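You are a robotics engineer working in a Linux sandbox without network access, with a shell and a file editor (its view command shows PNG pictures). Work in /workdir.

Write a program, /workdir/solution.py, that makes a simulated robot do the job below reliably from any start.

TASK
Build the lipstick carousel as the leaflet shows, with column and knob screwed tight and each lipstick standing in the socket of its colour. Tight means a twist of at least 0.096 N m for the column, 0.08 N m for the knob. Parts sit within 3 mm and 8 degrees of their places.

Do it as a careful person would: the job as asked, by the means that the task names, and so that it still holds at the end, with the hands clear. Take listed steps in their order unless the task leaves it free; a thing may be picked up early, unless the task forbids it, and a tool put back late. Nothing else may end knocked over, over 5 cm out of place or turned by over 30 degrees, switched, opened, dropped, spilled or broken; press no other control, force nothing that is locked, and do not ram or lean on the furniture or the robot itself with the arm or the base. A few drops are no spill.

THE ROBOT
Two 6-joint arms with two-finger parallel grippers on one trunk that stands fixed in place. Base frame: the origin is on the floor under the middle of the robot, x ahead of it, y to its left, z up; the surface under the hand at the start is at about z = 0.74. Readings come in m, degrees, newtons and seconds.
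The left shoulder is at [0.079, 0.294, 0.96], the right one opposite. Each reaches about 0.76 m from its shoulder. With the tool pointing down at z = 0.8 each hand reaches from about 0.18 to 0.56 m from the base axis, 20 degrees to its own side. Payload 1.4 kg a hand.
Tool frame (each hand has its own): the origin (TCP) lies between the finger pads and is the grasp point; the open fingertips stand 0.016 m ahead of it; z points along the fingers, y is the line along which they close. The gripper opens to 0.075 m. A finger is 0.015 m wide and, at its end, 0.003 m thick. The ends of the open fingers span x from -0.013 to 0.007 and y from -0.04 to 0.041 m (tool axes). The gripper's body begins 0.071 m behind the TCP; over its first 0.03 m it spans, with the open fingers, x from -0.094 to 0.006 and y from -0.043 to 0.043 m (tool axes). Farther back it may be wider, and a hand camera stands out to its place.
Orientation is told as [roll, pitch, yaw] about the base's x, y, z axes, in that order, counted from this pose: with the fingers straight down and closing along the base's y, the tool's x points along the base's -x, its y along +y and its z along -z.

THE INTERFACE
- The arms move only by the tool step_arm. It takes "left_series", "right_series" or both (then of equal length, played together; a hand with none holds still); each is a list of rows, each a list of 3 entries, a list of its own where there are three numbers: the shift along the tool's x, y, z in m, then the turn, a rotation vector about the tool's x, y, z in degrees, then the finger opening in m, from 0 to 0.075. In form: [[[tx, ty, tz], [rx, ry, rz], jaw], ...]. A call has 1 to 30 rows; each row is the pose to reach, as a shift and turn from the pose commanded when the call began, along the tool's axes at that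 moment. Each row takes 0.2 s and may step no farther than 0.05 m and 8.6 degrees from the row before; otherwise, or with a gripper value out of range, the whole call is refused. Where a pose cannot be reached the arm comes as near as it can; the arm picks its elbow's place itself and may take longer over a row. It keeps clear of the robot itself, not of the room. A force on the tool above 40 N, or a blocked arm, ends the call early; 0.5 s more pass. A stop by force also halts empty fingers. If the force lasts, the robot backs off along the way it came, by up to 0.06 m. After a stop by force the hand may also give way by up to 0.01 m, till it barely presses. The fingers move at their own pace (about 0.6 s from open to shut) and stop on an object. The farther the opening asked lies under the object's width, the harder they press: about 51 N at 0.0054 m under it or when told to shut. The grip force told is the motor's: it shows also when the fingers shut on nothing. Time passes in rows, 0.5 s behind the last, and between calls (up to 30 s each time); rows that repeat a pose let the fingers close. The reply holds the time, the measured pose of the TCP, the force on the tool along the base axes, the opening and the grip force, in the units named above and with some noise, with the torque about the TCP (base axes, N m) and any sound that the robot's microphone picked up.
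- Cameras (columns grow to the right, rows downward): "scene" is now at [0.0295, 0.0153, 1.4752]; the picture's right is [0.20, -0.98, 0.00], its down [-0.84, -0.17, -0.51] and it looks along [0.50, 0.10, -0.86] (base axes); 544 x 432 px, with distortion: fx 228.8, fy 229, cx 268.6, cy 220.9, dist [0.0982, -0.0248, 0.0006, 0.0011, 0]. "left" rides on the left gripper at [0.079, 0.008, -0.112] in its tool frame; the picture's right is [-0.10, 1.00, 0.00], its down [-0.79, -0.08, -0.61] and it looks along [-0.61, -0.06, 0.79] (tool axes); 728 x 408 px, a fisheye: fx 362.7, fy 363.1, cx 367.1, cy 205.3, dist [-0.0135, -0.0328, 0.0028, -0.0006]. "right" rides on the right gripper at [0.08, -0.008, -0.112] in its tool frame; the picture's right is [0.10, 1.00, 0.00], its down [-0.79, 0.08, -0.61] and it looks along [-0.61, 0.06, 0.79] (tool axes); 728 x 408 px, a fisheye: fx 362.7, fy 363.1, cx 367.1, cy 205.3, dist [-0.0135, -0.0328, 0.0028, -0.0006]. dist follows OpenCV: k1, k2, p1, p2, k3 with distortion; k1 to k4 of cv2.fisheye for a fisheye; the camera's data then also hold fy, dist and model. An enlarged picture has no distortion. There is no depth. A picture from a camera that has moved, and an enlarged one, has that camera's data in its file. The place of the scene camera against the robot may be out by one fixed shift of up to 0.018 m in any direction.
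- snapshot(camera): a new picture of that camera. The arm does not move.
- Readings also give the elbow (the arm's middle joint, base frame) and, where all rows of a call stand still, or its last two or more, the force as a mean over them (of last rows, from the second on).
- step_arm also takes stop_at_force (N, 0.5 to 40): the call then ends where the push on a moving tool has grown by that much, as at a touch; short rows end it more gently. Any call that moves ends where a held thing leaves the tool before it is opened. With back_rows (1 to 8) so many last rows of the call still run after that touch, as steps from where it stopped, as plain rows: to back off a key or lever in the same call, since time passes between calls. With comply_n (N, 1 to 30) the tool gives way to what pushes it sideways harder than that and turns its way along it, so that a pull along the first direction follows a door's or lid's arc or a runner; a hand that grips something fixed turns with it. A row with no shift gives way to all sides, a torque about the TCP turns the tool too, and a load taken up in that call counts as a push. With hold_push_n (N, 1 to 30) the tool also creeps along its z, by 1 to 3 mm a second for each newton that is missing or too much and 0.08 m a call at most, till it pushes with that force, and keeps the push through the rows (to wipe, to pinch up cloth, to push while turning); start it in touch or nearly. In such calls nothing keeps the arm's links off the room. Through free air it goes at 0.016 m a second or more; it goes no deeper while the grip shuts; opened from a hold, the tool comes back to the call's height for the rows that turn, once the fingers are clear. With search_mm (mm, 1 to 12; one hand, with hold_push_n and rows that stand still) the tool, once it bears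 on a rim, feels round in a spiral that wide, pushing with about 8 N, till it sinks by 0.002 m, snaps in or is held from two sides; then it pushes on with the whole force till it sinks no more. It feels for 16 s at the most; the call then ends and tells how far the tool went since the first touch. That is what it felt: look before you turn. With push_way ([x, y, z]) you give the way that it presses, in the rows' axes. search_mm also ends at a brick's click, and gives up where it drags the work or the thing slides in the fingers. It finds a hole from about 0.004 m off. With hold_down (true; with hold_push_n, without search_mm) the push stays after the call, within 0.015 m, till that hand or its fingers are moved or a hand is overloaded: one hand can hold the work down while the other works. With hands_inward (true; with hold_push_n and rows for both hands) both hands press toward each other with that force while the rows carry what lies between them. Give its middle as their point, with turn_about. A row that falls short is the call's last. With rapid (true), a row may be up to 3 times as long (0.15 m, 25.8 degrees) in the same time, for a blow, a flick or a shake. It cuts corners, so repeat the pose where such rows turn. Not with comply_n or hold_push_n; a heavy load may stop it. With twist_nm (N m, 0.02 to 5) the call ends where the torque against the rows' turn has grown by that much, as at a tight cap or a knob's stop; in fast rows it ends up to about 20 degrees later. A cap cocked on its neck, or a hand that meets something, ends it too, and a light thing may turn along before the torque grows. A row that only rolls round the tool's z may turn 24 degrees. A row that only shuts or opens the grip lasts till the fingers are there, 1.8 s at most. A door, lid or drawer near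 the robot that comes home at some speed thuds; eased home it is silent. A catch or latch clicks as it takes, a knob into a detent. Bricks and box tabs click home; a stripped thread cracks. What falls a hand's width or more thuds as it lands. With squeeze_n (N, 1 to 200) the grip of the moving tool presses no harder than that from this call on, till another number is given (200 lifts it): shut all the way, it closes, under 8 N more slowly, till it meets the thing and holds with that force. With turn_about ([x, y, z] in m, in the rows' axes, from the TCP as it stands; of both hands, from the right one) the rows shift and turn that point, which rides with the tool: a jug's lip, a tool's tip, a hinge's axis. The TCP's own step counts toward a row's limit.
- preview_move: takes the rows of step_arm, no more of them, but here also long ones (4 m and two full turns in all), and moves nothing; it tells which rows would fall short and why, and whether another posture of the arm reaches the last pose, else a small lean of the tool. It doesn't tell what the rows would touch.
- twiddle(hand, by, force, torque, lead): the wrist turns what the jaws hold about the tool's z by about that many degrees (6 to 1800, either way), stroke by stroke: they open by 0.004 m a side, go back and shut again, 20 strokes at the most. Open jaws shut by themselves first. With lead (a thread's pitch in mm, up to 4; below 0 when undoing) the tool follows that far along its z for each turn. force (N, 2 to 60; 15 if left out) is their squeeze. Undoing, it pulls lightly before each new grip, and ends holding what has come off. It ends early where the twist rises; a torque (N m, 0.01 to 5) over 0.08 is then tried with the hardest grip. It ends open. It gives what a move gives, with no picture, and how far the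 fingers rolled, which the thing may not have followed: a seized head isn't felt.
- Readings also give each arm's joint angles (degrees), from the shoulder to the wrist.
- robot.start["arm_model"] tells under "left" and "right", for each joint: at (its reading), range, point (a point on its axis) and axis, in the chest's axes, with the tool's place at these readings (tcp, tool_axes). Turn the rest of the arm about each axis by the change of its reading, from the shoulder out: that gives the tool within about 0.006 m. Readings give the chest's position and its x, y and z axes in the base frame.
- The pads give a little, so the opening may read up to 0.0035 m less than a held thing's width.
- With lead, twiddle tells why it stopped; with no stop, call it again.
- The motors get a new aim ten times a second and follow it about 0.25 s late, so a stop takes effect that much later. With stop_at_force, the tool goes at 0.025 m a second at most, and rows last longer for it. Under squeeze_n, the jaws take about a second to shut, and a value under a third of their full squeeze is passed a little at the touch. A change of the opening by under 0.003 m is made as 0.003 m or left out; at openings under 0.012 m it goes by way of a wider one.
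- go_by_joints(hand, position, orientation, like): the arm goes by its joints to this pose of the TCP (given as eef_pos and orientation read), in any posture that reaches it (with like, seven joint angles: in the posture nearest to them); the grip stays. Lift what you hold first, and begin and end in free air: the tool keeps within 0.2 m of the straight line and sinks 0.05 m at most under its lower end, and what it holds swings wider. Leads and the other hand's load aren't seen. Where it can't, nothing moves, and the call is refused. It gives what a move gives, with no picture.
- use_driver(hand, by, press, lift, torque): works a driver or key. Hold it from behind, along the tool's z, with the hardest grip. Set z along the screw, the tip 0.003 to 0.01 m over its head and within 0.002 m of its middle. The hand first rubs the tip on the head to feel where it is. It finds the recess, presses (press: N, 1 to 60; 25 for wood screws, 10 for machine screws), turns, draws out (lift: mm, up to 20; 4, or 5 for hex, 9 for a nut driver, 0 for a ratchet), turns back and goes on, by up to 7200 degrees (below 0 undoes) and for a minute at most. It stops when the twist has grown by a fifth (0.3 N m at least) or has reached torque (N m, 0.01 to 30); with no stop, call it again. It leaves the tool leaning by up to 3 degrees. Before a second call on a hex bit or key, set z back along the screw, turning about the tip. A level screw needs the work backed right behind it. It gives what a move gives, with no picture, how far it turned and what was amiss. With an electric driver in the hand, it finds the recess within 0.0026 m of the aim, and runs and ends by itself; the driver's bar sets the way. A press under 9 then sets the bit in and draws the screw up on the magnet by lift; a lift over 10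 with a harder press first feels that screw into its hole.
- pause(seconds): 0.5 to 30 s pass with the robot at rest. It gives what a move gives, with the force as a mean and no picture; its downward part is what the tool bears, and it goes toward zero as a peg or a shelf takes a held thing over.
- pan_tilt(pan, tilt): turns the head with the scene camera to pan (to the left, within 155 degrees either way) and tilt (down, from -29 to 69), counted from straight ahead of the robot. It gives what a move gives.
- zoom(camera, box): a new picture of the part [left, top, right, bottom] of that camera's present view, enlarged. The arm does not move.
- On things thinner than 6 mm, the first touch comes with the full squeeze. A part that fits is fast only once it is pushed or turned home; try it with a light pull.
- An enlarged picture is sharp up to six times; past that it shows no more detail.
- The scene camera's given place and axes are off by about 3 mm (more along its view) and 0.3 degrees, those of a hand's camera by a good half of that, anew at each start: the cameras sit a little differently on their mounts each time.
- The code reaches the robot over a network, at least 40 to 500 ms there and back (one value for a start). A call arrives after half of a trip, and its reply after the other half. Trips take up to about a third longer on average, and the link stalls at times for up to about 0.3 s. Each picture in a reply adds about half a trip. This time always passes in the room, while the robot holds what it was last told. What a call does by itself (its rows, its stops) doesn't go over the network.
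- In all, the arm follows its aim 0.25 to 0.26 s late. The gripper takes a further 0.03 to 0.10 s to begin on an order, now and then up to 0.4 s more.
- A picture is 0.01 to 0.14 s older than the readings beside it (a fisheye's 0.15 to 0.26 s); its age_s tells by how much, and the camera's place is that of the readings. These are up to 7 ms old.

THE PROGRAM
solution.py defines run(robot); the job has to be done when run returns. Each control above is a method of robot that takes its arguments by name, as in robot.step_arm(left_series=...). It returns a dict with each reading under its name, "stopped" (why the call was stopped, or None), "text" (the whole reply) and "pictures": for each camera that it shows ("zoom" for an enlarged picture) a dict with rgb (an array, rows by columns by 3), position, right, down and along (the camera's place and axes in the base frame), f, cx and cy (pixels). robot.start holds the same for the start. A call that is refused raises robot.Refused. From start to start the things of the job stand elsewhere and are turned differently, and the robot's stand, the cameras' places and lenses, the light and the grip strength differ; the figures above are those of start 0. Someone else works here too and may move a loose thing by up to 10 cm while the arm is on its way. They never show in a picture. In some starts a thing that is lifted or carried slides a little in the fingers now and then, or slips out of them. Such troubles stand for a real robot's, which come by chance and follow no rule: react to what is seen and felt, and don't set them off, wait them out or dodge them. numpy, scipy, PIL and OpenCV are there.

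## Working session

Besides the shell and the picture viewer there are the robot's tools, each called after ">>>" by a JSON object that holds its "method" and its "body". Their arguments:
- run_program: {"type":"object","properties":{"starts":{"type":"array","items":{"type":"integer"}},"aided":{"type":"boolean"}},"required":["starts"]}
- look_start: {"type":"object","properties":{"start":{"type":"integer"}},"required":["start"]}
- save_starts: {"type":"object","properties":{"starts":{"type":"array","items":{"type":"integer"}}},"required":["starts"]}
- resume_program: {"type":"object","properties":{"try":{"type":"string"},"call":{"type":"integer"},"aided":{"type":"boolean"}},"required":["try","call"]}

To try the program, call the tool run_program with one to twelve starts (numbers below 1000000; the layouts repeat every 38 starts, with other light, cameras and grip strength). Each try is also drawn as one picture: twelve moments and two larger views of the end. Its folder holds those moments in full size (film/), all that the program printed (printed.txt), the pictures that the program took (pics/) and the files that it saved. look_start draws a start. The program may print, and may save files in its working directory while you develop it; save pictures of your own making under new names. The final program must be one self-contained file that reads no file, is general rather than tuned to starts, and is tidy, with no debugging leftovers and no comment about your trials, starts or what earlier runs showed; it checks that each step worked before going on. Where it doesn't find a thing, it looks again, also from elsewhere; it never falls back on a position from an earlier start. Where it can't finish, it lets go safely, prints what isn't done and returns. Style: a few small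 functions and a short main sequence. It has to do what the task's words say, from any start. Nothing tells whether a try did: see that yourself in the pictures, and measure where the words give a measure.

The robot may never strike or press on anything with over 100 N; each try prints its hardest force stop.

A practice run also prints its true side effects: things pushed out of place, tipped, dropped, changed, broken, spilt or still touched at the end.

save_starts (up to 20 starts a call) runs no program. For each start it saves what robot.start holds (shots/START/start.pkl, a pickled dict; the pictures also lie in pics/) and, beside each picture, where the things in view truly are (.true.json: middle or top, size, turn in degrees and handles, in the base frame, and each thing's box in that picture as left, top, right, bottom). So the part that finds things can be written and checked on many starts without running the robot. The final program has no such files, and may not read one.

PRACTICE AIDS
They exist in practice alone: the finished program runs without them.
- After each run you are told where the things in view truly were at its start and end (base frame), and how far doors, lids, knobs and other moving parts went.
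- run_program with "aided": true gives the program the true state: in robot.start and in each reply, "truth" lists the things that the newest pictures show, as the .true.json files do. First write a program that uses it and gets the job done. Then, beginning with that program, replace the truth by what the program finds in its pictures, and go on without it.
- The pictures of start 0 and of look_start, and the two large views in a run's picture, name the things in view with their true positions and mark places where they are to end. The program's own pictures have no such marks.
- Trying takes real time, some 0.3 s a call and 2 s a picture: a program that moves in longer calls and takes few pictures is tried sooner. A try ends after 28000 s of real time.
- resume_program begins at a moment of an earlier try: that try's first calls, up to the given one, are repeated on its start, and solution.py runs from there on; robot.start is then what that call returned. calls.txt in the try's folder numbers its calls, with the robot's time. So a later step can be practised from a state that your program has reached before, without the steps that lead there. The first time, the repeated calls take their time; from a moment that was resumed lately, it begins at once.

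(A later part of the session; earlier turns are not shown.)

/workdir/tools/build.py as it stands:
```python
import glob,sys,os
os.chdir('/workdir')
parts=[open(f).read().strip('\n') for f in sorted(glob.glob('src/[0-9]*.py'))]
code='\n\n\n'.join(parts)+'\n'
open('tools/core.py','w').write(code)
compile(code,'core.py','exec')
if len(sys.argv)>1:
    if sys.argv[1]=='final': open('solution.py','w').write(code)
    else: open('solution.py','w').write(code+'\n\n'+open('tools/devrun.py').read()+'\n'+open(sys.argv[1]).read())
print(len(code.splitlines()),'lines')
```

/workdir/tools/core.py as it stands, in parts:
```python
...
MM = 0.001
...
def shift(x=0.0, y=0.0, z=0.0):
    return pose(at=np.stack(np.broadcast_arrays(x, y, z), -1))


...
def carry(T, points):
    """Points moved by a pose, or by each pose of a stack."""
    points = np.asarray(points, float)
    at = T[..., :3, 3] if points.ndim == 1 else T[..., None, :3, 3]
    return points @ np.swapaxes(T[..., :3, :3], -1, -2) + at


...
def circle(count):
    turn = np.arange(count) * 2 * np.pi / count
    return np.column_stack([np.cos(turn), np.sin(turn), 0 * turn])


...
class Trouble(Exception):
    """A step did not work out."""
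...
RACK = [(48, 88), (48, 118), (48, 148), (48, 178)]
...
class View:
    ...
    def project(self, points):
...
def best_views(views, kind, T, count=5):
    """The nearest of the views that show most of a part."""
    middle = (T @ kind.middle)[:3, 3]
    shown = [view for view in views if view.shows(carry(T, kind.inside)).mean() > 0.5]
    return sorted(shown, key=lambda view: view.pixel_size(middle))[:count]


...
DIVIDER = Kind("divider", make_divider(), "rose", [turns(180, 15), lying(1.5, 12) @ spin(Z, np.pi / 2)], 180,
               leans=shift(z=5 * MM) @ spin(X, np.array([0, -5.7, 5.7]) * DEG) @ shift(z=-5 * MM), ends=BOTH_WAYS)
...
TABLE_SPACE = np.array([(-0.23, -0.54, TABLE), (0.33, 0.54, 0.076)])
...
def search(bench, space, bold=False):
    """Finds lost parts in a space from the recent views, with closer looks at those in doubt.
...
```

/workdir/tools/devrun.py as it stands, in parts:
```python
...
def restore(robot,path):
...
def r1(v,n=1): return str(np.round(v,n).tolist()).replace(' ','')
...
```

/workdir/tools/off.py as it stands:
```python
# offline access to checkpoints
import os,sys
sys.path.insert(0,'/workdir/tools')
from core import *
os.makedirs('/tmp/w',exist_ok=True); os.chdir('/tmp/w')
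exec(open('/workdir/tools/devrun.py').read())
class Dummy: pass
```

```bash
cd /workdir; export PYTHONPATH=$PYTHONPATH:/workdir/tools OMP_NUM_THREADS=1; ls tools; sed -n 1,174p src/60_bench.py
```

```text
__pycache__
ba.py
build.py
cam.py
cases.py
core.py
dev.py
devrun.py
drive.py
ed.py
endv.py
kin.py
layouts.py
mock.py
mont.py
off.py
p.sh
plansim.py
show.py
sum.py
t_121.py
t_31.py
t_44.py
t_44b.py
t_83.py
t_83b.py
t_83c.py
t_alarm.py
t_back.py
t_basin.py
t_car.py
t_cases.py
t_fill.py
t_find.py
t_hand.py
t_hang.py
t_ph.py
t_plan.py
t_rack.py
t_rank.py
t_replay.py
t_ring.py
t_ring2.py
t_ring3.py
t_s2.py
t_search.py
t_show.py
t_slide.py
t_slide2.py
t_slot.py
t_strip.py
t_surv.py
t_track.py
t_verify.py
t_wide.py
t_yaw.py
x1.py
x10.py
x11.py
x12.py
x13.py
x14.py
x15.py
x16.py
x17.py
x2.py
x3.py
x4.py
x5.py
x6.py
x7.py
x8.py
x9.py
x_survey.py
xall.py
xinj.py
xlib.py
# ---------------------------------------------------------------- the work place

LOW_SPACE = (Shape().box((-235, -560, -200), (300, 560, 95)), HERE)
UNKNOWN_LEAFLET = (Shape().box((0, -400, -300), (300, 400, 0)), shift(0.115) @ SLOPE)


class Bench:
    """The robot at its table, and what it knows of the things there."""

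    def __init__(self, robot):
        self.robot, self.arms = robot, [Arm(robot, "left"), Arm(robot, "right")]
        self.mishaps = Trouble, ValueError, robot.Refused
        self.leaflet, self.views, self.sockets = UNKNOWN_LEAFLET, [], {}
        self.parts = [Part(kind) for kind in [DIVIDER] * 4 + LIPSTICKS + [LOWER_TIER, UPPER_TIER, COLUMN, KNOB, RING]]
        self.parts.append(Part(FOOT, "built", HERE))
        self.stand_at(HERE)

    def part(self, kind):
        return next(part for part in self.parts if part.kind is kind)

    def parts_that_are(self, *states):
        return [part for part in self.parts if part.state in states]

    def other(self, arm):
        return self.arms[arm is self.arms[0]]

    def things(self, *but):
        """All that stands still and that an arm has to keep clear of."""
        parts = [(part.kind.shape, part.pose) for part in self.parts_that_are("loose", "built") if part not in but]
        return [(BOARD, HERE), (ROOM, HERE), (STAND, self.base), self.leaflet, *parts]

    def hiders(self, *but):
        """All that may hide something in a view, where the arms are masked."""
        held = [(arm.part.kind.shape, arm.held) for arm in self.arms if arm.part not in (None, *but)]
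        return self.things(*but) + held

    def stand_at(self, base):
        self.base = base
        for arm in self.arms:
            arm.shoulder = base @ SHOULDERS[arm.side]
        for arm in self.arms:
            self.other(arm).fellow = arm.body(arm.home, gripper_balls(OPEN))

    def scene_view(self, reply):
        """The scene camera's view in a reply, placed as it is told, with the robot masked out."""
        picture = reply["pictures"]["scene"]
        view = View(picture, self.base @ camera_place(picture), colour_cast(picture))
        for arm in self.arms:
            view.mask(arm.outlines(), 3)
        view.mask([carry(self.base, grid([-0.08, 0.175], np.linspace(-0.43, 0.43, 5), [0.86]))], 0)
        return view

    def find_own_place(self):
        """Finds the board with the scene camera, then with each hand's camera."""
        board = find_board(self.scene_view(self.robot.start))
        for arm in self.arms:
            arm.follow([arm.q, HOME])
        for pan in (0, 30, -15):
            if board is None:
                self.arms[0].follow([self.arms[0].q, HOME + [pan * DEG, 0, 0, 0, 0, 0]])
                if "head pan, tilt" in self.robot.start:
                    self.robot.pan_tilt(pan=pan, tilt=55)
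                board = find_board(self.scene_view(self.robot.snapshot(camera="scene")))
        if board is None:
            raise Trouble("the board is not to be seen")
        self.stand_at(inv(frame(Z, board[:3, 3], board[:3, 0])))
        for arm in self.arms:
            arm.calibration = Calibration(arm.shoulder)
        offsets = []
        for arm in self.arms:
            self.calibrate(arm)
            offsets.append((arm.tool - arm.shoulder @ arm.read)[:3, 3])
        self.stand_at(pose(at=0.8 * np.mean(offsets, 0)) @ self.base)

    def calibrate(self, arm):
        """Learns where an arm truly is from two looks at the foot that agree."""
        seen = []
        for _ in range(6):
            seen.append(self.look_at([0, -0.04, 0], [arm], 0.33, self.views[-2:]).located)
            if seen[-2:] == [True, True]:
                return
            if seen[-2:] == [True, False]:
                arm.calibration = Calibration(arm.shoulder)
        raise Trouble(f"the {arm.side} camera does not find the board")

    def route(self, arm, tool):
        """A clear way to a pose, high if it can be, or None."""
        other = self.other(arm)
        things = self.things() + [other.body(other.tool, other.balls())]
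        for shunned, margin in (([LOW_SPACE], 22 * MM), ([], 22 * MM), ([], 12 * MM), ([], 5 * MM)):
            route = arm.route(tool, things, shunned, margin) if arm.reach(tool[None]) > -1 * DEG else None
            if route is not None:
                return route
        return None

    def go(self, arm, tool):
        route = self.route(arm, tool)
        if route is None:
            raise Trouble(f"there is no clear way for the {arm.side} arm")
        arm.follow(route)

    def park(self, arm):
        """Brings an empty hand to its place of rest."""
        if not arm.part:
            if np.abs(arm.q - HOME).max() > 8 * DEG:
                self.go(arm, arm.home)
            arm.opening = OPEN

    def travel(self, arm, tool):
        """Like go; for more than a short way the other arm makes room first."""
        if arm.miss(tool) > 20 * MM:
            self.park(self.other(arm))
        self.go(arm, tool)

    def look(self, arm):
        """A view of a hand's camera, placed by the board if that is in it.

        Loose parts that it should show and does not are lost.
        """
        view = arm.picture()
        view.mask(self.other(arm).outlines(), 2)
        view.arm, view.located = arm, arm.locate(view, self.hiders()[2:])
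        self.views = self.views[-23:] + [view]
        for part in [] if self.parts_that_are("lost") else self.parts_that_are("loose"):
            if part.alarms < 3 and view.pixel_size(part.middle) < 1.1 * MM and is_gone(part, view, self.hiders(part)):
                part.state, part.alarms = "lost", part.alarms + 1
        return view

    def outlooks(self, arm, target, distance, busy=()):
        """Poses of the tool that point its camera at a place from about this distance and that are
        clear of busy things too, the ways from the place to the camera, and the merits of the poses."""
        around, steep, farther = grid(np.arange(24) * 15 * DEG, np.arange(10, 66, 9) * DEG, [1, 1.2, 1.45]).T
        tools = pose(at=target) @ spin(Z, around) @ DOWN @ spin(Y, 26 * DEG - steep)
        tools = tools @ pose(at=np.outer(-distance * farther, spin(Y, -26 * DEG)[:3, 2]) - arm.mount[:3, 3])
        good = arm.reach(tools) > 2 * DEG
        good[good] = arm.room(tools[good], [*self.things(), LOW_SPACE, *busy], arm.balls()) > 25 * MM
        tools = tools[good]
        merits = 4 * (1 - farther[good]) - norm((arm.joints(tools) - arm.q) * STRIDES, axis=1)
        return tools, unit(carry(tools, arm.mount[:3, 3]) - target), merits

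    def look_at(self, target, arms=None, distance=0.27, earlier=()):
        """Takes a look at a place from a new side, with the one of the arms that suits best."""
        options = []
        for arm in arms or self.arms:
            tools, ways, merits = self.outlooks(arm, target, distance)
            sight = clearance(target + ways[:, None] * np.linspace(0.05, 0.2, 12)[:, None], self.things()).min(1)
            merits += 10 * sight - np.abs(np.arccos(ways[:, 2]) - 28 * DEG)
            for view in earlier:
                merits -= np.exp(-(norm(ways - unit(view.place[:3, 3] - target), axis=1) / 0.4) ** 2)
            options += [(merit, arm, tool) for merit, tool in zip(merits, tools)]
        if not options:
            raise Trouble("there is no outlook on that place")
        _, arm, tool = max(options, key=lambda option: option[0])
        self.travel(arm, tool)
        return self.look(arm)

    def watch(self, arm, sink):
        """A list with the other arm's view from the side of what an arm holds, if there is one to be had.

        The other arm leaves room for the first to sink so far and to draw back.
        """
        other, low = self.other(arm), shift(z=-sink) @ arm.tool
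        busy = [arm.body(tool, arm.balls(), 60 * MM) for tool in (arm.tool, low, low @ BACK)]
        tools, ways, merits = self.outlooks(other, arm.held[:3, 3], 0.28, busy)
        points = carry(arm.held, arm.part.kind.inside[:25])
        hiders = [*self.things(), (Shape().of_balls(gripper_balls(arm.width)), arm.tool)]
        shown = np.array([in_sight(eye, points, hiders).mean() for eye in carry(tools, other.mount[:3, 3])])
        merits += np.log(shown + 0.05) + 2 * np.abs(ways @ arm.tool[:3, 1])
        for tool in tools[np.argsort(-merits)[:2]]:
            route = self.route(other, tool)
            if route is not None:
                other.follow(route)
                return [self.look(other)]
        return []
```

```bash
cd /workdir; export PYTHONPATH=$PYTHONPATH:/workdir/tools OMP_NUM_THREADS=1; cat tools/show.py | head -40; cat > tools/t_ph2.py <<'E'
from off import *
b=restore(Dummy(),'/workdir/runs/055_start31/cp_s50.pkl')
T=shift(48*MM,148*MM); vs=best_views(b.views,DIVIDER,T); ims=[]
for v in vs[:4]:
    im=v.rgb.copy(); print(v.arm.side,v.located,r1(v.place[:3,3]/MM,0))
    for x,y in RACK:
        P=v.project(carry(shift(x*MM,y*MM),np.array([(-25,0,12),(-25,0,60),(25,0,60),(25,0,12)])*MM))
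        for p in P: cv2.circle(im,tuple(int(round(c)) for c in p),1,(0,255,0),-1)
    ims.append(cv2.resize(im,(728,408)))
while len(ims)<4: ims.append(ims[0]*0)
cv2.imwrite('/workdir/view/a.png',np.vstack([np.hstack(ims[:2]),np.hstack(ims[2:])])[...,::-1])
E
python tools/t_ph2.py
```

```text
# usage: show.py run n1 n2 ... : overlay of the part that was fitted at these calls
from off import *
import dev,sys
run=sys.argv[1]; ims=[]
for n in sys.argv[2:]:
    b=restore(Dummy(),f'/workdir/runs/{run}/cp_v{n}.pkl'); v=b.views[-1]; a=v.arm
    if a.part: k=a.part.kind; T=a.held; H=(); d=spread(1.5*DEG,.8*MM)
    else:
        p=min((p for p in b.parts if p.state=='loose'),key=lambda p:norm(p.middle-carry(a.tool,[0,0,.05]))); k=p.kind; T=p.pose; H=b.things(p,*b.arms); d=k.doubt(T,1.5*MM,p.flat)
    f=Fit(k.shape,T,d,[v],H,4*MM,slop=.25*MM); print(n,k.name,round(f.share,2),f.total)
    im=dev.overlay(v,k,f.pose,320,H,slop=.25*MM); cv2.putText(im,n,(2,12),0,.5,(0,255,255)); ims.append(im)
dev.sheet(ims,4)
left True [-210.0,170.0,185.0]
left True [-243.0,275.0,184.0]
left True [-243.0,142.0,241.0]
left True [-288.0,134.0,231.0]
```

View /workdir/view/a.png

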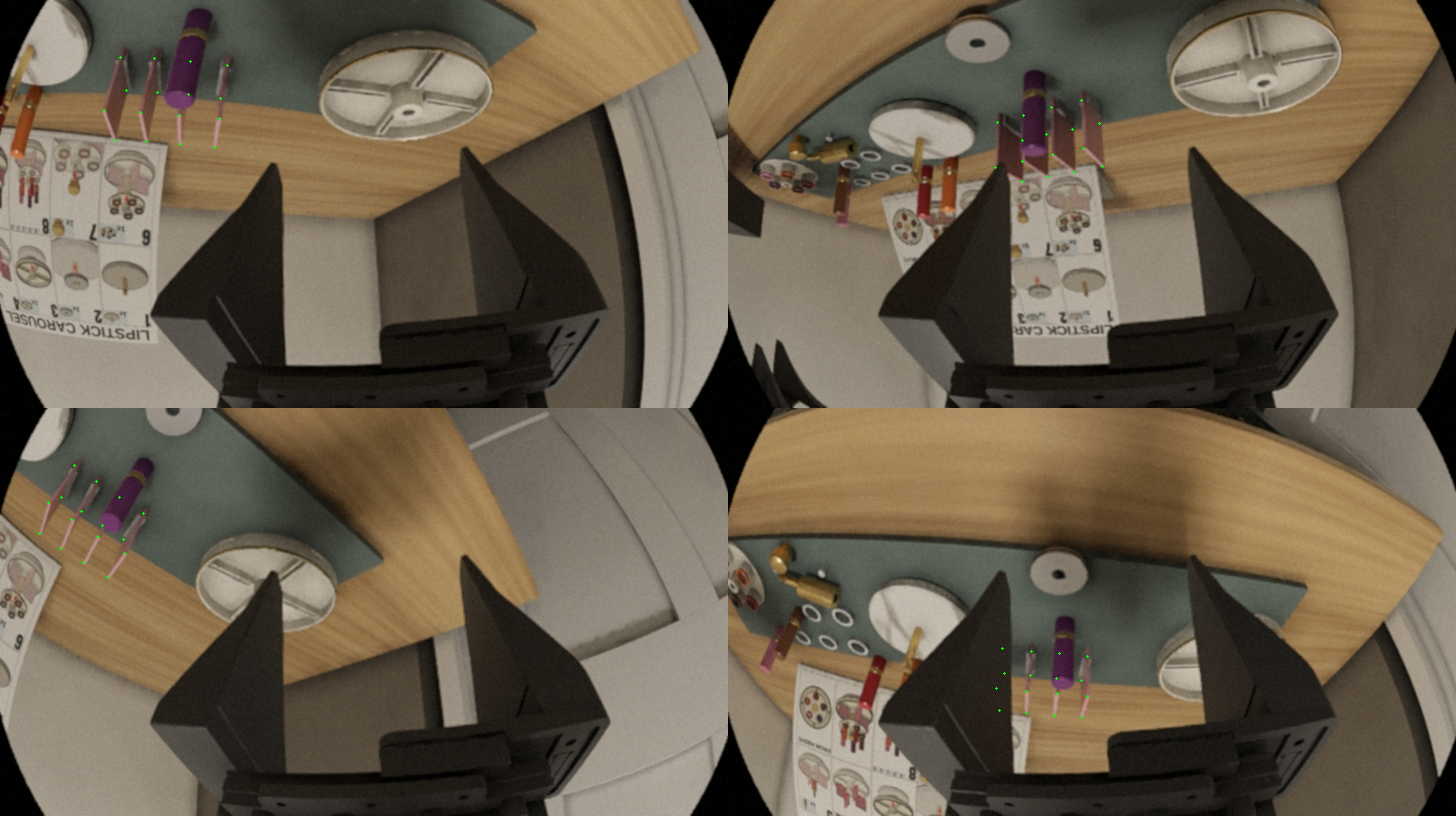

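```bash
cd /workdir; export PYTHONPATH=$PYTHONPATH:/workdir/tools OMP_NUM_THREADS=1; cat > tools/t_ph3.py <<'E'
from off import *
import core
b=restore(Dummy(),'/workdir/runs/055_start31/cp_s50.pkl')
def no(*a): print('closer look asked',a[1].kind.name,r1(a[2][:3,3]/MM,0)); raise Trouble('x')
core.closer_fit=no
search(b,TABLE_SPACE)
print([(p.kind.name[:6],p.state[0],p.pose is not None and r1(p.middle/MM,0)) for p in b.parts])
E
python tools/t_ph3.py; cat tools/x17.py; cat tools/xall.py; sed -n 1,30p runs/055_start31/calls.txt | cut -c1-120 | tail -3
```

```text
[('divide', 'l', '[47.0,88.0,30.0]'), ('divide', 'l', '[47.0,118.0,30.0]'), ('divide', 'l', '[48.0,178.0,30.0]'), ('divide', 'l', '[48.0,148.0,30.0]'), ('red li', 'l', '[96.0,-86.0,37.0]'), ('orange', 'l', '[88.0,-31.0,37.0]'), ('pink l', 'l', '[65.0,-262.0,37.0]'), ('purple', 'l', '[-15.0,150.0,36.0]'), ('brown ', 'l', '[16.0,-190.0,37.0]'), ('lower ', 'l', '[21.0,337.0,14.0]'), ('upper ', 'l', '[-43.0,-301.0,12.0]'), ('column', 'l', '[-43.0,-139.0,13.0]'), ('knob', 'l', '[-86.0,-159.0,13.0]'), ('bearin', 'l', '[-84.0,139.0,4.0]'), ('foot', 'b', '[0.0,0.0,33.0]')]
CHUNK=1
def run(robot):
    robot=Spy(robot); b=restore(robot,'/workdir/runs/044_start45/cp_v80.pkl'); c=restore(robot,'/workdir/runs/044_start45/cp_v92.pkl'); global B; B=b
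    p=b.part(LOWER_TIER); a=b.arms[0]
    grip=c.arms[0].grip
    print('lag before',r1(a.lag*U))
    # the aim that the sim holds: where lift() sent it
    tool=p.pose@grip; lifted=shift(z=LIFT)@tool
    a.take_in(robot.start); a.opening=0; a.part,a.grip,p.state=p,grip,'held'
    print('miss',r1(gap(a.tool,lifted)*U))
    want=a.calibration.reading_for(lifted); print('gap read->wanted reading',r1(gap(a.read,want)*U),'q',r1(joints_for(want)/DEG))
    a.lag=np.clip(gap(a.read,nudge(want,a.lag)),-MOST_LAG,MOST_LAG); a.aim=nudge(a.read,a.lag); print('lag',r1(a.lag*U))
    seat=seat_for(b,p); goal=seat.nearest(c.arms[0].held); above=shift(z=seat.rise)@goal@a.grip
    route=b.route(a,above); print('route',[r1(q/DEG,0) for q in route])
    way=[]
    for x,y in zip(route,route[1:]):
        count=int(2+max(norm((y-x)*STRIDES)/0.03,np.abs(y-x).max()/(5.5*DEG))); share=np.arange(1,count+1)/count
        way+=list(x+np.outer(share-np.sin(2*np.pi*share)/12,y-x))
    tools=a.shoulder@link_frames(np.array(way))[-1]
    print(len(tools),'rows')
    def poll(n):
        out=[]
        for _ in range(n):
            r=robot.snapshot(camera='left'); pic=r['pictures']['left']; rd=inv(SHOULDERS['left'])@camera_place(pic)@inv(M0); q=joints_for(rd); H=a.calibration.tool(q)@inv(a.grip); t=[o for o in r['truth'] if o['name']=='lower tier']
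            out.append(r1((carry(inv(b.TB),t[0]['centre'])-(H@p.kind.middle)[:3,3])/MM,0).replace('.0',''))
        return ' '.join(out)
    M0=inv(SHOULDERS['left']@a.read)@camera_place(robot.snapshot(camera='left')['pictures']['left'])
    def go(name,T):
        t=robot.clock; a.drive(T,rest=0,touch=True); r=robot.last
        print(name,len(T),r['left_joint angles'],'z',r1(a.held[2,3]/MM,0),poll(4))
    fine=lambda T,step:np.concatenate([between(x,y,step) for x,y in zip([a.tool,*T],T)])
    for ks in ([0,1,2,3,4],[5],[6,7],[8,9,10]): go('slow',fine(tools[ks],6*MM))
    top=a.tool
    for d in ([0,-.1,0],[0,0,0],[-.08,-.08,0],[-.14,-.14,0.0],[-.08,-.08,0],[-.08,-.08,0.1],[-.08,-.08,0]): go('fast '+str(d),between(a.tool,shift(*d)@top,30*MM))
def run(robot):
    carry_on(Bench(Spy(robot)))
28 69.6 s snapshot
29 74.2 s step_arm
30 75.3 s pause
```

```bash
cd /workdir; export PYTHONPATH=$PYTHONPATH:/workdir/tools OMP_NUM_THREADS=1; python tools/build.py tools/xall.py
```

```text
2456 lines
```

>>> {"method": "run_program", "body": {"starts": [69], "aided": true}}

```text
start 69: the program ran to its end; ended at 1957 s after 776 calls; force stops 1, the hardest at 40 N; side effects: none; picture: runs/057_start69/film.png
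truly, at the start (base frame, m): bearing ring middle [0.512, -0.048, 0.756], turned 91.0 degrees; lower tier middle [0.725, 0.019, 0.767], turned 144.0 degrees; divider middle [0.634, -0.113, 0.782], turned -45.0 degrees; divider middle [0.612, -0.134, 0.782], turned -45.0 degrees; divider middle [0.591, -0.155, 0.782], turned -45.0 degrees; divider middle [0.57, -0.177, 0.782], turned -45.0 degrees; upper tier middle [0.231, -0.387, 0.764], turned 84.0 degrees; lipstick middle [0.481, -0.334, 0.788], turned 124.0 degrees; lipstick middle [0.514, -0.289, 0.788], turned -91.0 degrees; lipstick middle [0.335, -0.436, 0.788], turned -115.0 degrees; lipstick middle [0.569, -0.087, 0.788], turned 164.0 degrees; lipstick middle [0.351, -0.351, 0.788], turned 121.0 degrees; column middle [0.344, -0.273, 0.764], turned -153.0 degrees; knob middle [0.301, -0.257, 0.766], turned 20.0 degrees; carousel foot middle [0.474, -0.205, 0.785], turned -135.0 degrees; carousel board middle [0.474, -0.205, 0.752], turned -135.0 degrees
truly, at the end (base frame, m): lower tier middle [0.476, -0.204, 0.791], turned 153.0 degrees; divider middle [0.496, -0.163, 0.811], turned -117.0 degrees; divider middle [0.455, -0.244, 0.811], turned 63.0 degrees; divider middle [0.436, -0.181, 0.811], turned -27.0 degrees; divider middle [0.518, -0.222, 0.811], turned -27.0 degrees; upper tier middle [0.476, -0.204, 0.87], turned -167.0 degrees; lipstick middle [0.466, -0.163, 0.899], turned 117.0 degrees; lipstick middle [0.434, -0.2, 0.899], turned 159.0 degrees; lipstick middle [0.46, -0.242, 0.899], turned -102.0 degrees; lipstick middle [0.508, -0.231, 0.899], turned 166.0 degrees; lipstick middle [0.513, -0.182, 0.899], turned 79.0 degrees; column middle [0.476, -0.204, 0.851], turned -144.0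 degrees; knob middle [0.476, -0.204, 0.897], turned 103.0 degrees; carousel foot middle [0.476, -0.204, 0.785], turned -136.0 degrees; carousel board middle [0.474, -0.205, 0.752], turned -135.0 degrees; carousel leaflet middle [0.612, -0.487, 0.873], turned -143.0 degrees
done OK foot [1.0,2.0]
```

```bash
cd /workdir; cut -c1-220 runs/057_start69/log.txt | head -150
```

```text
   creep call 13 2 [-0.0,0.1,0.1,-0.7,-0.5,-0.3]
## 0 build_in bearing ring call 16 t 42
 found call 73 [('divide', 'l', '[48.0,88.0,30.0]', 0, 1), ('divide', 'l', '[48.0,118.0,30.0]', 0, 1), ('divide', 'l', '[48.0,178.0,30.0]', 0, 1), ('divide', 'l', '[48.0,148.0,30.0]', 0, 1), ('red li', 'l', '[96.0,-86.0,
   aside orange lipstick
 take orange lipstick right call 73 merit -2.1 w 19 at [-3.0,0.0,46.0] tilts 0 0 from [88.0,-31.0,1.0] to [-165.0,30.0,-12.0] 0
   part 77 [-0.0,0.0,-0.0,0.3,0.2,0.0] 0.77 r ([0.8, 0.2, 0.6], 0.1, 0)
   creep call 86 2 [-0.1,-0.0,-0.0,-0.2,-0.8,-0.4]
   grip 89 [0.1,-0.1,-0.0,0.1,0.0,0.0] 0.85/94 lr ([0.7, -0.1, 0.5], 0.4, 1)
   let go [-0.2,-0.2,-0.2,-0.5,-0.8,0.8] [0.0,-1.0,3.0]
   part 98 [0.0,-0.0,-0.0,0.1,-1.1,0.0] 0.76 lr ([0.6, -0.7, 0.0], 0.0, 0)
 take bearing ring right call 98 merit -0.8 w 48 at [-2.0,0.0,19.0] tilts 17 17 from [-84.0,138.0,1.0] to [-0.0,-1.0,16.0] 0
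   part 102 [-0.0,0.0,-0.0,0.1,0.2,-0.0] 0.93 r ([0.1, 0.2, 0.4], 0.3, 0)
   grip 112 [-0.2,-1.1,-0.0,1.2,-0.2,0.3] 0.83/143 lr ([1.3, -0.4, -1.1], 0.7, 1)
   dabs [8.2] [-0.6,-0.7,0.0]
   let go [-0.1,-0.5,-0.5,0.6,-0.1,0.2] [-1.0,-1.0,0.0]
   part 126 [0.3,0.6,0.0,0.0,0.3,-0.3] 0.69 lr ([0.9, -0.3, -0.4], 0.7, 0)
## 1 build_in lower tier call 126 t 337
   no way for lower tier
   pull ('left', 10, '[-55.0,286.0,0.0]')
   part 130 [0.0,-0.0,-0.2,0.3,0.2,-0.2] 0.60 l ([1.0, -0.0, -0.3], 0.0, 0)
   TRUTH call 147 lower tier at [-103.0,284.0,15.0] t9 off 57
   part 156 [0.0,-0.0,0.1,0.2,-0.1,-0.0] 0.82 lll ([0.7, 0.1, 0.1], 0.1, 0)
   part 156 [0.0,-0.0,0.0,-0.1,-0.1,0.0] 0.87 lll ([1.0, -0.2, 0.5], 0.0, 0)
 found call 156 [('lower ', 'l', '[-102.0,285.0,14.0]', 9, 0)]
 take lower tier right call 156 merit -0.7 w 28 at [-5.0,-5.0,29.0] tilts 49 45 from [-100.0,285.0,-0.0] to [0.0,0.0,24.0] 0
   part 161 [-0.1,-0.0,-0.1,-0.1,0.1,-0.2] 0.79 r ([1.2, 0.4, -0.9], 8.9, 9)
   grip 171 [0.0,0.2,-0.2,-0.4,0.1,-0.6] 0.78/967 lr ([-0.0, 0.7, -0.3], 0.6, 1)
   dabs [8.3] [0.9,0.2,-0.0]
   let go [-0.2,-0.3,0.1,0.1,-0.1,-0.4] [-0.0,-1.0,1.0]
   part 185 [0.0,-0.1,-0.0,0.1,-0.4,-0.2] 0.84 lr ([0.8, 0.4, -0.5], 0.1, 0)
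## 2 build_in divider call 185 t 508
 take divider right call 185 merit -0.1 w 3 at [5.0,0.0,51.0] tilts 21 21 from [48.0,88.0,0.0] to [43.0,16.0,29.0] 0
   part 190 [-0.0,-0.0,0.1,0.0,0.2,-0.0] 0.84 r ([-0.0, 0.4, 0.1], 0.1, 0)
   grip 200 [0.0,-0.7,0.1,0.9,0.1,-0.5] 0.82/147 lr ([0.2, -0.0, -0.5], 0.6, 0)
   dabs [8.7] [-0.1,0.3,0.0]
   let go [0.3,0.3,0.0,-0.1,0.4,-0.4] [-1.0,-0.0,1.0]
   creep call 213 2 [0.0,-0.1,-0.0,1.1,-0.6,-0.6]
   part 218 [5.1,1.7,-0.0,-0.8,0.3,-0.1] 0.76 lr ([0.1, -0.5, -0.2], 5.4, 6)
 take divider right call 218 merit -0.3 w 3 at [-19.0,0.0,49.0] tilts 29 29 from [48.0,118.0,0.0] to [-43.0,-15.0,29.0] 0
   part 222 [0.0,0.0,-0.2,0.3,0.4,-0.0] 0.92 r ([0.8, -0.0, 0.0], 0.1, 0)
   grip 232 [-0.1,0.3,0.0,0.8,0.1,1.2] 0.87/107 lr ([0.7, -0.1, -0.0], 0.5, 0)
   dabs [8.1] [-0.3,0.9,0.0]
   let go [-0.1,-0.1,-0.4,0.4,-0.1,0.1] [-2.0,0.0,0.0]
   part 249 [-0.1,0.2,-0.3,0.4,-0.1,-0.2] 0.85 lr ([-0.0, 0.4, -0.2], 0.2, 0)
 take divider right call 249 merit -3.8 w 50 at [-0.0,-5.0,63.0] tilts 33 33 from [48.0,178.0,0.0] to [-15.0,43.0,29.0] 0
   part 253 [-5.7,-0.0,-0.3,0.0,-5.2,-0.0] 0.90 r ([0.0, -2.8, -0.1], 5.7, 0)
   stopped 257 row 1 (right hand): the force on the tool passed its limit at 40 N (th
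 !! pinch call 257: the fingers did not find the part
   TRUTH call 263 divider at [43.0,177.0,30.0] t1 off 5
   creep call 264 2 [0.2,0.0,0.1,-0.1,0.6,0.9]
   part 272 [-0.0,0.0,0.5,0.1,0.2,-0.0] 0.86 rrl ([-0.1, -0.5, 0.1], 0.1, 0)
   part 272 [-0.0,0.0,-0.0,0.1,0.3,0.1] 0.88 rlr ([1.1, 0.1, 0.6], 0.0, 0)
 found call 272 [('divide', 'l', '[44.0,177.0,30.0]', 0, 1)]
 take divider right call 272 merit -2.7 w 50 at [-0.0,-5.0,59.0] tilts 33 33 from [44.0,177.0,-0.0] to [-15.0,43.0,29.0] 0
   part 277 [-0.0,-0.0,-0.0,-0.0,0.4,-0.0] 0.92 r ([0.8, 0.0, -0.0], 0.1, 1)
   grip 288 [0.5,-0.9,0.3,2.1,0.9,1.8] 0.91/129 lr ([0.2, 0.1, 0.7], 0.7, 0)
   dabs [8.1] [-0.7,-0.2,0.0]
   let go [-0.5,0.1,-0.0,0.4,-0.3,0.2] [-2.0,-1.0,0.0]
   creep call 301 2 [-0.1,0.1,-0.1,0.1,-0.2,-0.7]
   part 306 [0.4,-0.0,0.5,0.8,-0.7,-0.1] 0.84 lr ([0.7, -0.1, -0.1], 0.4, 0)
 take divider right call 306 merit -0.8 w 3 at [4.0,0.0,52.0] tilts 50 50 from [48.0,148.0,0.0] to [15.0,-42.0,29.0] 0
   part 310 [-0.0,-0.0,0.2,0.6,0.1,0.0] 1.00 r ([0.4, -0.4, 0.1], 0.1, 0)
   grip 322 [-0.2,-0.0,-0.0,-0.0,0.3,0.0] 0.80/148 lr ([0.1, -0.3, 0.3], 0.5, 0)
   dabs [6.0] [0.4,0.2,0.0]
   let go [-0.3,0.1,-0.2,-0.5,-0.3,0.8] [0.0,-0.0,0.0]
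   part 339 [-0.1,0.2,0.3,-0.2,-0.3,-0.3] 0.83 lr ([0.4, 0.6, -0.3], 0.2, 0)
## 3 check divider call 339 t 862
   part 349 [5.5,1.5,0.2,-0.2,0.6,-0.1] 0.89 rrr ([0.6, -0.6, -0.2], 5.7, 6)
   part 349 [-0.0,0.7,0.4,0.1,0.1,-0.1] 0.81 rrr ([-0.2, 0.3, -0.1], 0.7, 0)
   part 349 [0.3,0.4,-0.2,-0.1,-0.2,0.5] 0.86 rrr ([0.4, -0.4, 0.5], 0.5, 0)
   part 349 [-0.0,-0.2,0.1,0.3,-0.5,0.4] 0.93 rrr ([0.6, 0.1, 0.4], 0.2, 0)
## 4 build_in column call 349 t 890
 take column right call 349 merit -3.3 w 25 at [8.0,0.0,43.0] tilts 14 14 from [-30.0,-98.0,13.0] to [-122.0,-75.0,1.0] 90
   part 352 [0.0,-0.0,0.1,-2.2,0.9,0.0] 0.87 r ([0.9, 0.3, 0.7], 90.0, 90)
   grip 362 [0.0,-0.5,0.0,0.3,0.1,-0.6] 0.90/77 lr ([1.5, 0.4, -0.4], 90.4, 90)
   let go [0.3,-0.1,0.1,-0.8,-0.4,-0.1] [-0.0,0.0,-0.0]
   part 371 [0.0,0.0,0.1,-0.2,-0.3,-0.0] 0.81 lr ([1.7, 1.0, 0.5], 90.0, 90)
 take column right call 371 merit -0.8 w 25 at [-10.0,0.0,38.0] tilts 23 67 from [-122.0,-75.0,0.0] to [0.0,1.0,60.0] 0
   part 376 [-0.0,-0.0,-0.3,-0.8,-1.0,0.0] 0.81 r ([0.9, 0.2, 0.5], 90.0, 90)
   grip 388 [-0.1,0.4,-0.1,-0.1,-0.1,-0.1] 0.80/127 lR ([2.3, -1.0, -1.2], 0.9, 1)
   dabs [2.3,5.3,4.6,4.6,4.2,7.2] [0.3,-3.8,2.3]
   let go [0.6,-0.4,0.2,0.7,0.5,1.8] [-7.0,-3.0,3.0]
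   part 415 [-0.4,-0.4,0.0,0.7,-0.9,-0.4] 0.79 lr ([0.3, -0.1, -0.4], 0.6, 0)
## 5 screw column call 415 t 1046
   before column[0.0,1.0,103.0]y-144t0
 stroke right 210.0 deg at [0.0,-0.0,51.0] tilt 7
   carousel True [-2.9,0.8,-0.9] 0.74/240 [0.7,1.0] l foot[0.0,1.0,33.0]y-135t0
   twists [0.03, 0.03, 0.05, 0.0, 0.04, 0.05, 0.05] squeeze 40
   twists [0.11, 0.4] squeeze 40
   TRUTH call 468 divider at [-42.0,-16.0,59.0] t6 off 4
   screwed r tier[0.0,1.0,39.0]y154t0 r tier[-43.0,-301.0,12.0]y84t0 column[0.0,1.0,99.0]y-144t0 knob[-86.0,-158.0,14.0]y20t0 l foot[0.0,1.0,33.0]y-135t0
## 6 build_in upper tier call 468 t 1213
 take upper tier right call 468 merit -0.5 w 25 at [-1.0,-2.0,25.0] tilts 15 15 from [-43.0,-302.0,-0.0] to [1.0,1.0,106.0] 0
   part 472 [0.0,-0.0,-0.0,0.4,0.6,-0.0] 0.90 r ([0.5, -0.6, -0.5], 0.2, 0)
   carousel True [3.2,-1.1,0.9] 0.78/299 [-0.4,1.9] l foot[0.0,1.0,33.0]y-135t0
   grip 482 [-0.2,0.1,0.2,-0.3,-0.5,0.2] 0.74/538 lr ([0.0, 0.3, -0.6], 0.3, 0)
   dabs [8.3] [-0.8,0.1,0.0]
   let go [-0.3,0.2,-0.2,0.1,-0.2,0.3] [0.0,0.0,1.0]
   part 496 [0.0,-0.1,-0.1,1.0,-0.4,-0.8] 0.80 lr ([0.7, 0.3, -1.0], 0.1, 0)
## 7 build_in knob call 496 t 1277
 take knob right call 496 merit -0.1 w 27 at [-2.0,0.0,22.0] tilts 13 13 from [-86.0,-159.0,0.0] to [-0.0,2.0,140.0] 0
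   part 500 [-0.0,0.0,0.0,0.4,-0.0,0.0] 0.85 r ([0.8, -0.6, -0.5], 0.1, 0)
   grip 511 [-1.7,1.4,-0.0,-0.3,-0.3,-0.2] 0.80/85 lr ([1.0, -0.1, -1.0], 1.8, 1)
   dabs [1.3,2.8] [1.0,-0.7,1.3]
   let go [0.6,-0.3,-0.2,0.1,0.4,1.3] [-0.0,-1.0,1.0]
   part 527 [-0.2,-0.4,0.0,-0.4,-0.0,-0.4] 0.73 lr ([0.4, 0.4, -0.9], 0.4, 0)
## 8 screw knob call 527 t 1341
   before knob[0.0,1.0,154.0]y103t0
 stroke right 157.5 deg at [-0.0,-2.0,16.0] tilt 26
   twists [0.07, 0.04, 0.01, 0.11, 0.11, 0.05, 0.06, 0.06, 0.09, 0.06, 0.12, 0.04, 0.12, 0.2, 0.15, 0.22] squeeze 40
   screwed r tier[1.0,2.0,39.0]y153t0 r tier[1.0,2.0,118.0]y-171t0 column[1.0,2.0,99.0]y-144t0 knob[1.0,2.0,145.0]y103t0 l foot[1.0,2.0,33.0]y-136t0
## 9 read_collars () call 611 t 1604
   sockets {'red': 2, 'orange': 3, 'pink': 4, 'purple': 0, 'brown': 1}
## 10 build_in red lipstick call 617 t 1616
 take red lipstick right call 617 merit -0.1 w 19 at [-2.0,0.0,49.0] tilts 14 14 from [96.0,-86.0,1.0] to [-33.0,26.0,111.0] 0
   part 620 [0.0,-0.0,-0.0,0.1,0.0,-0.0] 0.85 r ([0.5, -0.5, 0.7], 0.0, 0)
   grip 631 [0.1,-0.1,0.0,0.4,1.0,-0.4] 0.81/97 lr ([-0.2, -0.1, 0.7], 0.7, 1)
   dabs [8.1] [1.2,-0.0,0.0]
   let go [0.2,-0.2,-0.2,-0.4,-0.7,-0.3] [1.0,0.0,1.0]
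   creep call 643 2 [0.1,-0.0,0.0,0.1,0.3,1.1]
   part 646 [0.5,0.1,-0.0,-0.6,0.3,-0.4] 0.77 lr ([0.6, -0.1, -0.4], 0.5, 0)
 take orange lipstick right call 646 merit -0.0 w 19 at [-3.0,0.0,57.0] tilts 12 12 from [-165.0,29.0,-12.0] to [-32.0,-23.0,111.0] 0
   part 650 [0.0,-0.0,0.0,-2.2,0.7,0.0] 0.76 r ([-1.7, -0.0, 0.0], 0.0, 0)
   creep call 656 2 [-0.0,-0.1,-0.1,0.3,-0.6,0.1]
   grip 661 [-0.4,0.4,-0.0,-0.6,-0.7,0.3] 0.89/97 lr ([1.0, 0.4, 0.3], 0.3, 0)
   dabs [7.4] [-0.0,0.6,0.0]
   let go [-0.0,0.1,-0.2,-0.1,-0.4,1.0] [0.0,0.0,0.0]
   carousel True [2.4,-0.3,0.7] 0.74/365 [0.8,2.4] l foot[1.0,2.0,33.0]y-136t0
   part 675 [0.1,-0.2,-0.0,0.2,-0.2,-0.6] 0.72 lr ([0.4, 0.1, -0.6], 0.2, 0)
 take pink lipstick right call 675 merit -0.0 w 19 at [-2.0,0.0,43.0] tilts 12 12 from [65.0,-262.0,0.0] to [16.0,-37.0,111.0] 0
   part 679 [0.0,-0.0,-0.0,0.5,-0.1,0.0] 0.78 r ([0.4, -0.4, 0.5], 0.0, 0)
   grip 690 [-0.5,1.1,0.0,-0.4,-0.2,0.0] 0.95/73 lr ([0.5, 0.0, 0.9], 1.3, 1)
   dabs [7.7] [-0.4,-0.3,0.0]
   let go [0.0,-0.0,-0.2,0.4,0.5,1.1] [-0.0,-1.0,-0.0]
   part 704 [-0.3,-0.6,-0.0,1.2,0.2,-0.0] 0.90 lr ([0.6, 0.4, -0.0], 0.7, 0)
 take purple lipstick right call 704 merit -0.1 w 19 at [-5.0,0.0,40.0] tilts 20 20 from [-16.0,150.0,1.0] to [43.0,5.0,111.0] 0
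   part 708 [-0.0,-0.0,-0.0,0.2,0.7,-0.0] 0.83 r ([0.6, 0.1, 0.6], 0.0, 0)
   grip 719 [-0.5,0.2,0.0,0.2,0.2,0.2] 0.90/61 lr ([0.6, 0.2, 0.2], 0.5, 0)
   dabs [7.4] [0.5,-0.1,-0.0]
   let go [0.2,-0.1,-0.1,0.3,0.5,0.9] [-1.0,0.0,1.0]
   part 733 [-0.2,-0.5,-0.0,0.2,0.0,0.0] 0.95 lr ([0.1, 0.4, 0.0], 0.6, 0)
 take brown lipstick right call 733 merit -0.1 w 19 at [-5.0,0.0,63.0] tilts 18 18 from [16.0,-190.0,0.0] to [10.0,43.0,111.0] 0
   part 737 [0.0,-0.0,0.0,0.0,0.2,-0.0] 0.88 r ([-0.3, 0.5, 0.2], 0.1, 0)
   creep call 743 2 [-0.0,0.1,-0.1,0.0,-0.0,-0.9]
   grip 748 [-0.4,0.3,-0.0,-0.1,-0.1,-0.3] 0.84/108 lr ([0.4, 0.6, 0.3], 0.7, 0)
   dabs [4.7,6.8] [-1.9,-0.3,0.0]
   let go [-0.2,-0.2,-0.1,0.3,-0.1,0.7] [1.0,1.0,0.0]
   part 765 [0.3,0.2,-0.0,0.3,0.5,-0.3] 0.87 lr ([0.4, -0.2, -0.3], 0.4, 0)
## 11 check red lipstick call 765 t 1925
   part 775 [-0.2,-0.5,-0.0,-0.1,0.2,-0.3] 0.91 rrr ([0.1, 0.5, -0.3], 0.5, 0)
```

View /workdir/runs/057_start69/film.png

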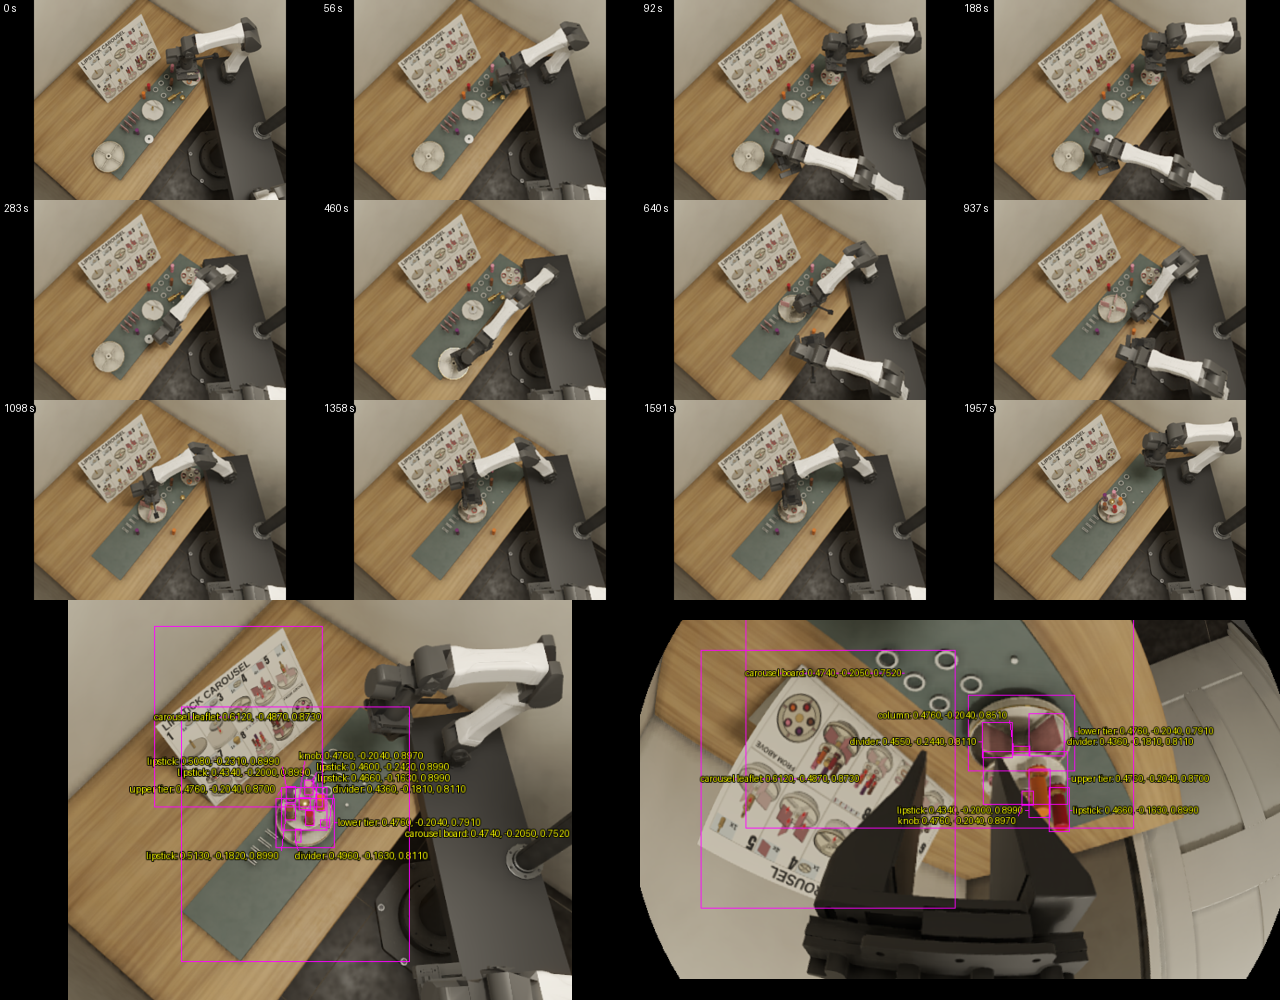

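```bash
cd /workdir; for d in runs/05[2-7]_*; do echo $d $(ls $d/pics | wc -l) $(stat -c %y $d/solution.py | cut -c12-19) $(ls -t $d/cp_* 2>/dev/null| tail -1 | xargs stat -c %y | cut -c12-19) $(ls -t $d/cp_* 2>/dev/null| head -1 | xargs stat -c %y | cut -c12-19) $(stat -c %y $d/film.png | cut -c12-19); done; uptime
```

```text
runs/052_start45 90 11:31:13 00:00:00
runs/053_start121 200 11:36:45 11:37:32 12:28:52 00:00:00
runs/053_start45 202 11:36:44 11:37:33 12:26:34 00:00:00
runs/054_start24 226 12:32:34 12:33:12 13:22:26 00:00:00
runs/054_start25 202 12:32:34 12:33:13 13:18:33 00:00:00
runs/054_start26 218 12:32:34 12:33:11 13:18:25 00:00:00
runs/054_start27 230 12:32:33 12:33:08 13:21:46 00:00:00
runs/055_start28 222 13:25:50 13:26:38 14:14:55 00:00:00
runs/055_start29 242 13:26:07 13:26:54 14:18:27 00:00:00
runs/055_start30 220 13:25:50 13:26:40 14:17:09 00:00:00
runs/055_start31 104 13:25:47 13:26:36 13:34:56 00:00:00
runs/055_start32 230 13:25:50 13:26:33 14:17:09 00:00:00
runs/056_start33 234 14:22:09 14:22:48 15:08:37 00:00:00
runs/056_start34 210 14:21:53 14:22:27 15:04:24 00:00:00
runs/056_start35 226 14:21:53 14:22:35 15:07:24 00:00:00
runs/056_start36 256 14:21:53 14:22:34 15:08:31 00:00:00
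runs/056_start37 240 14:21:53 14:22:37 15:11:17 00:00:00
runs/057_start69 252 15:22:13 15:22:57 16:19:29 00:00:00
 16:21:41 up  9:37,  0 users,  load average: 0.02, 0.03, 0.00stat: missing operand
Try 'stat --help' for more information.
stat: missing operand
Try 'stat --help' for more information.
```

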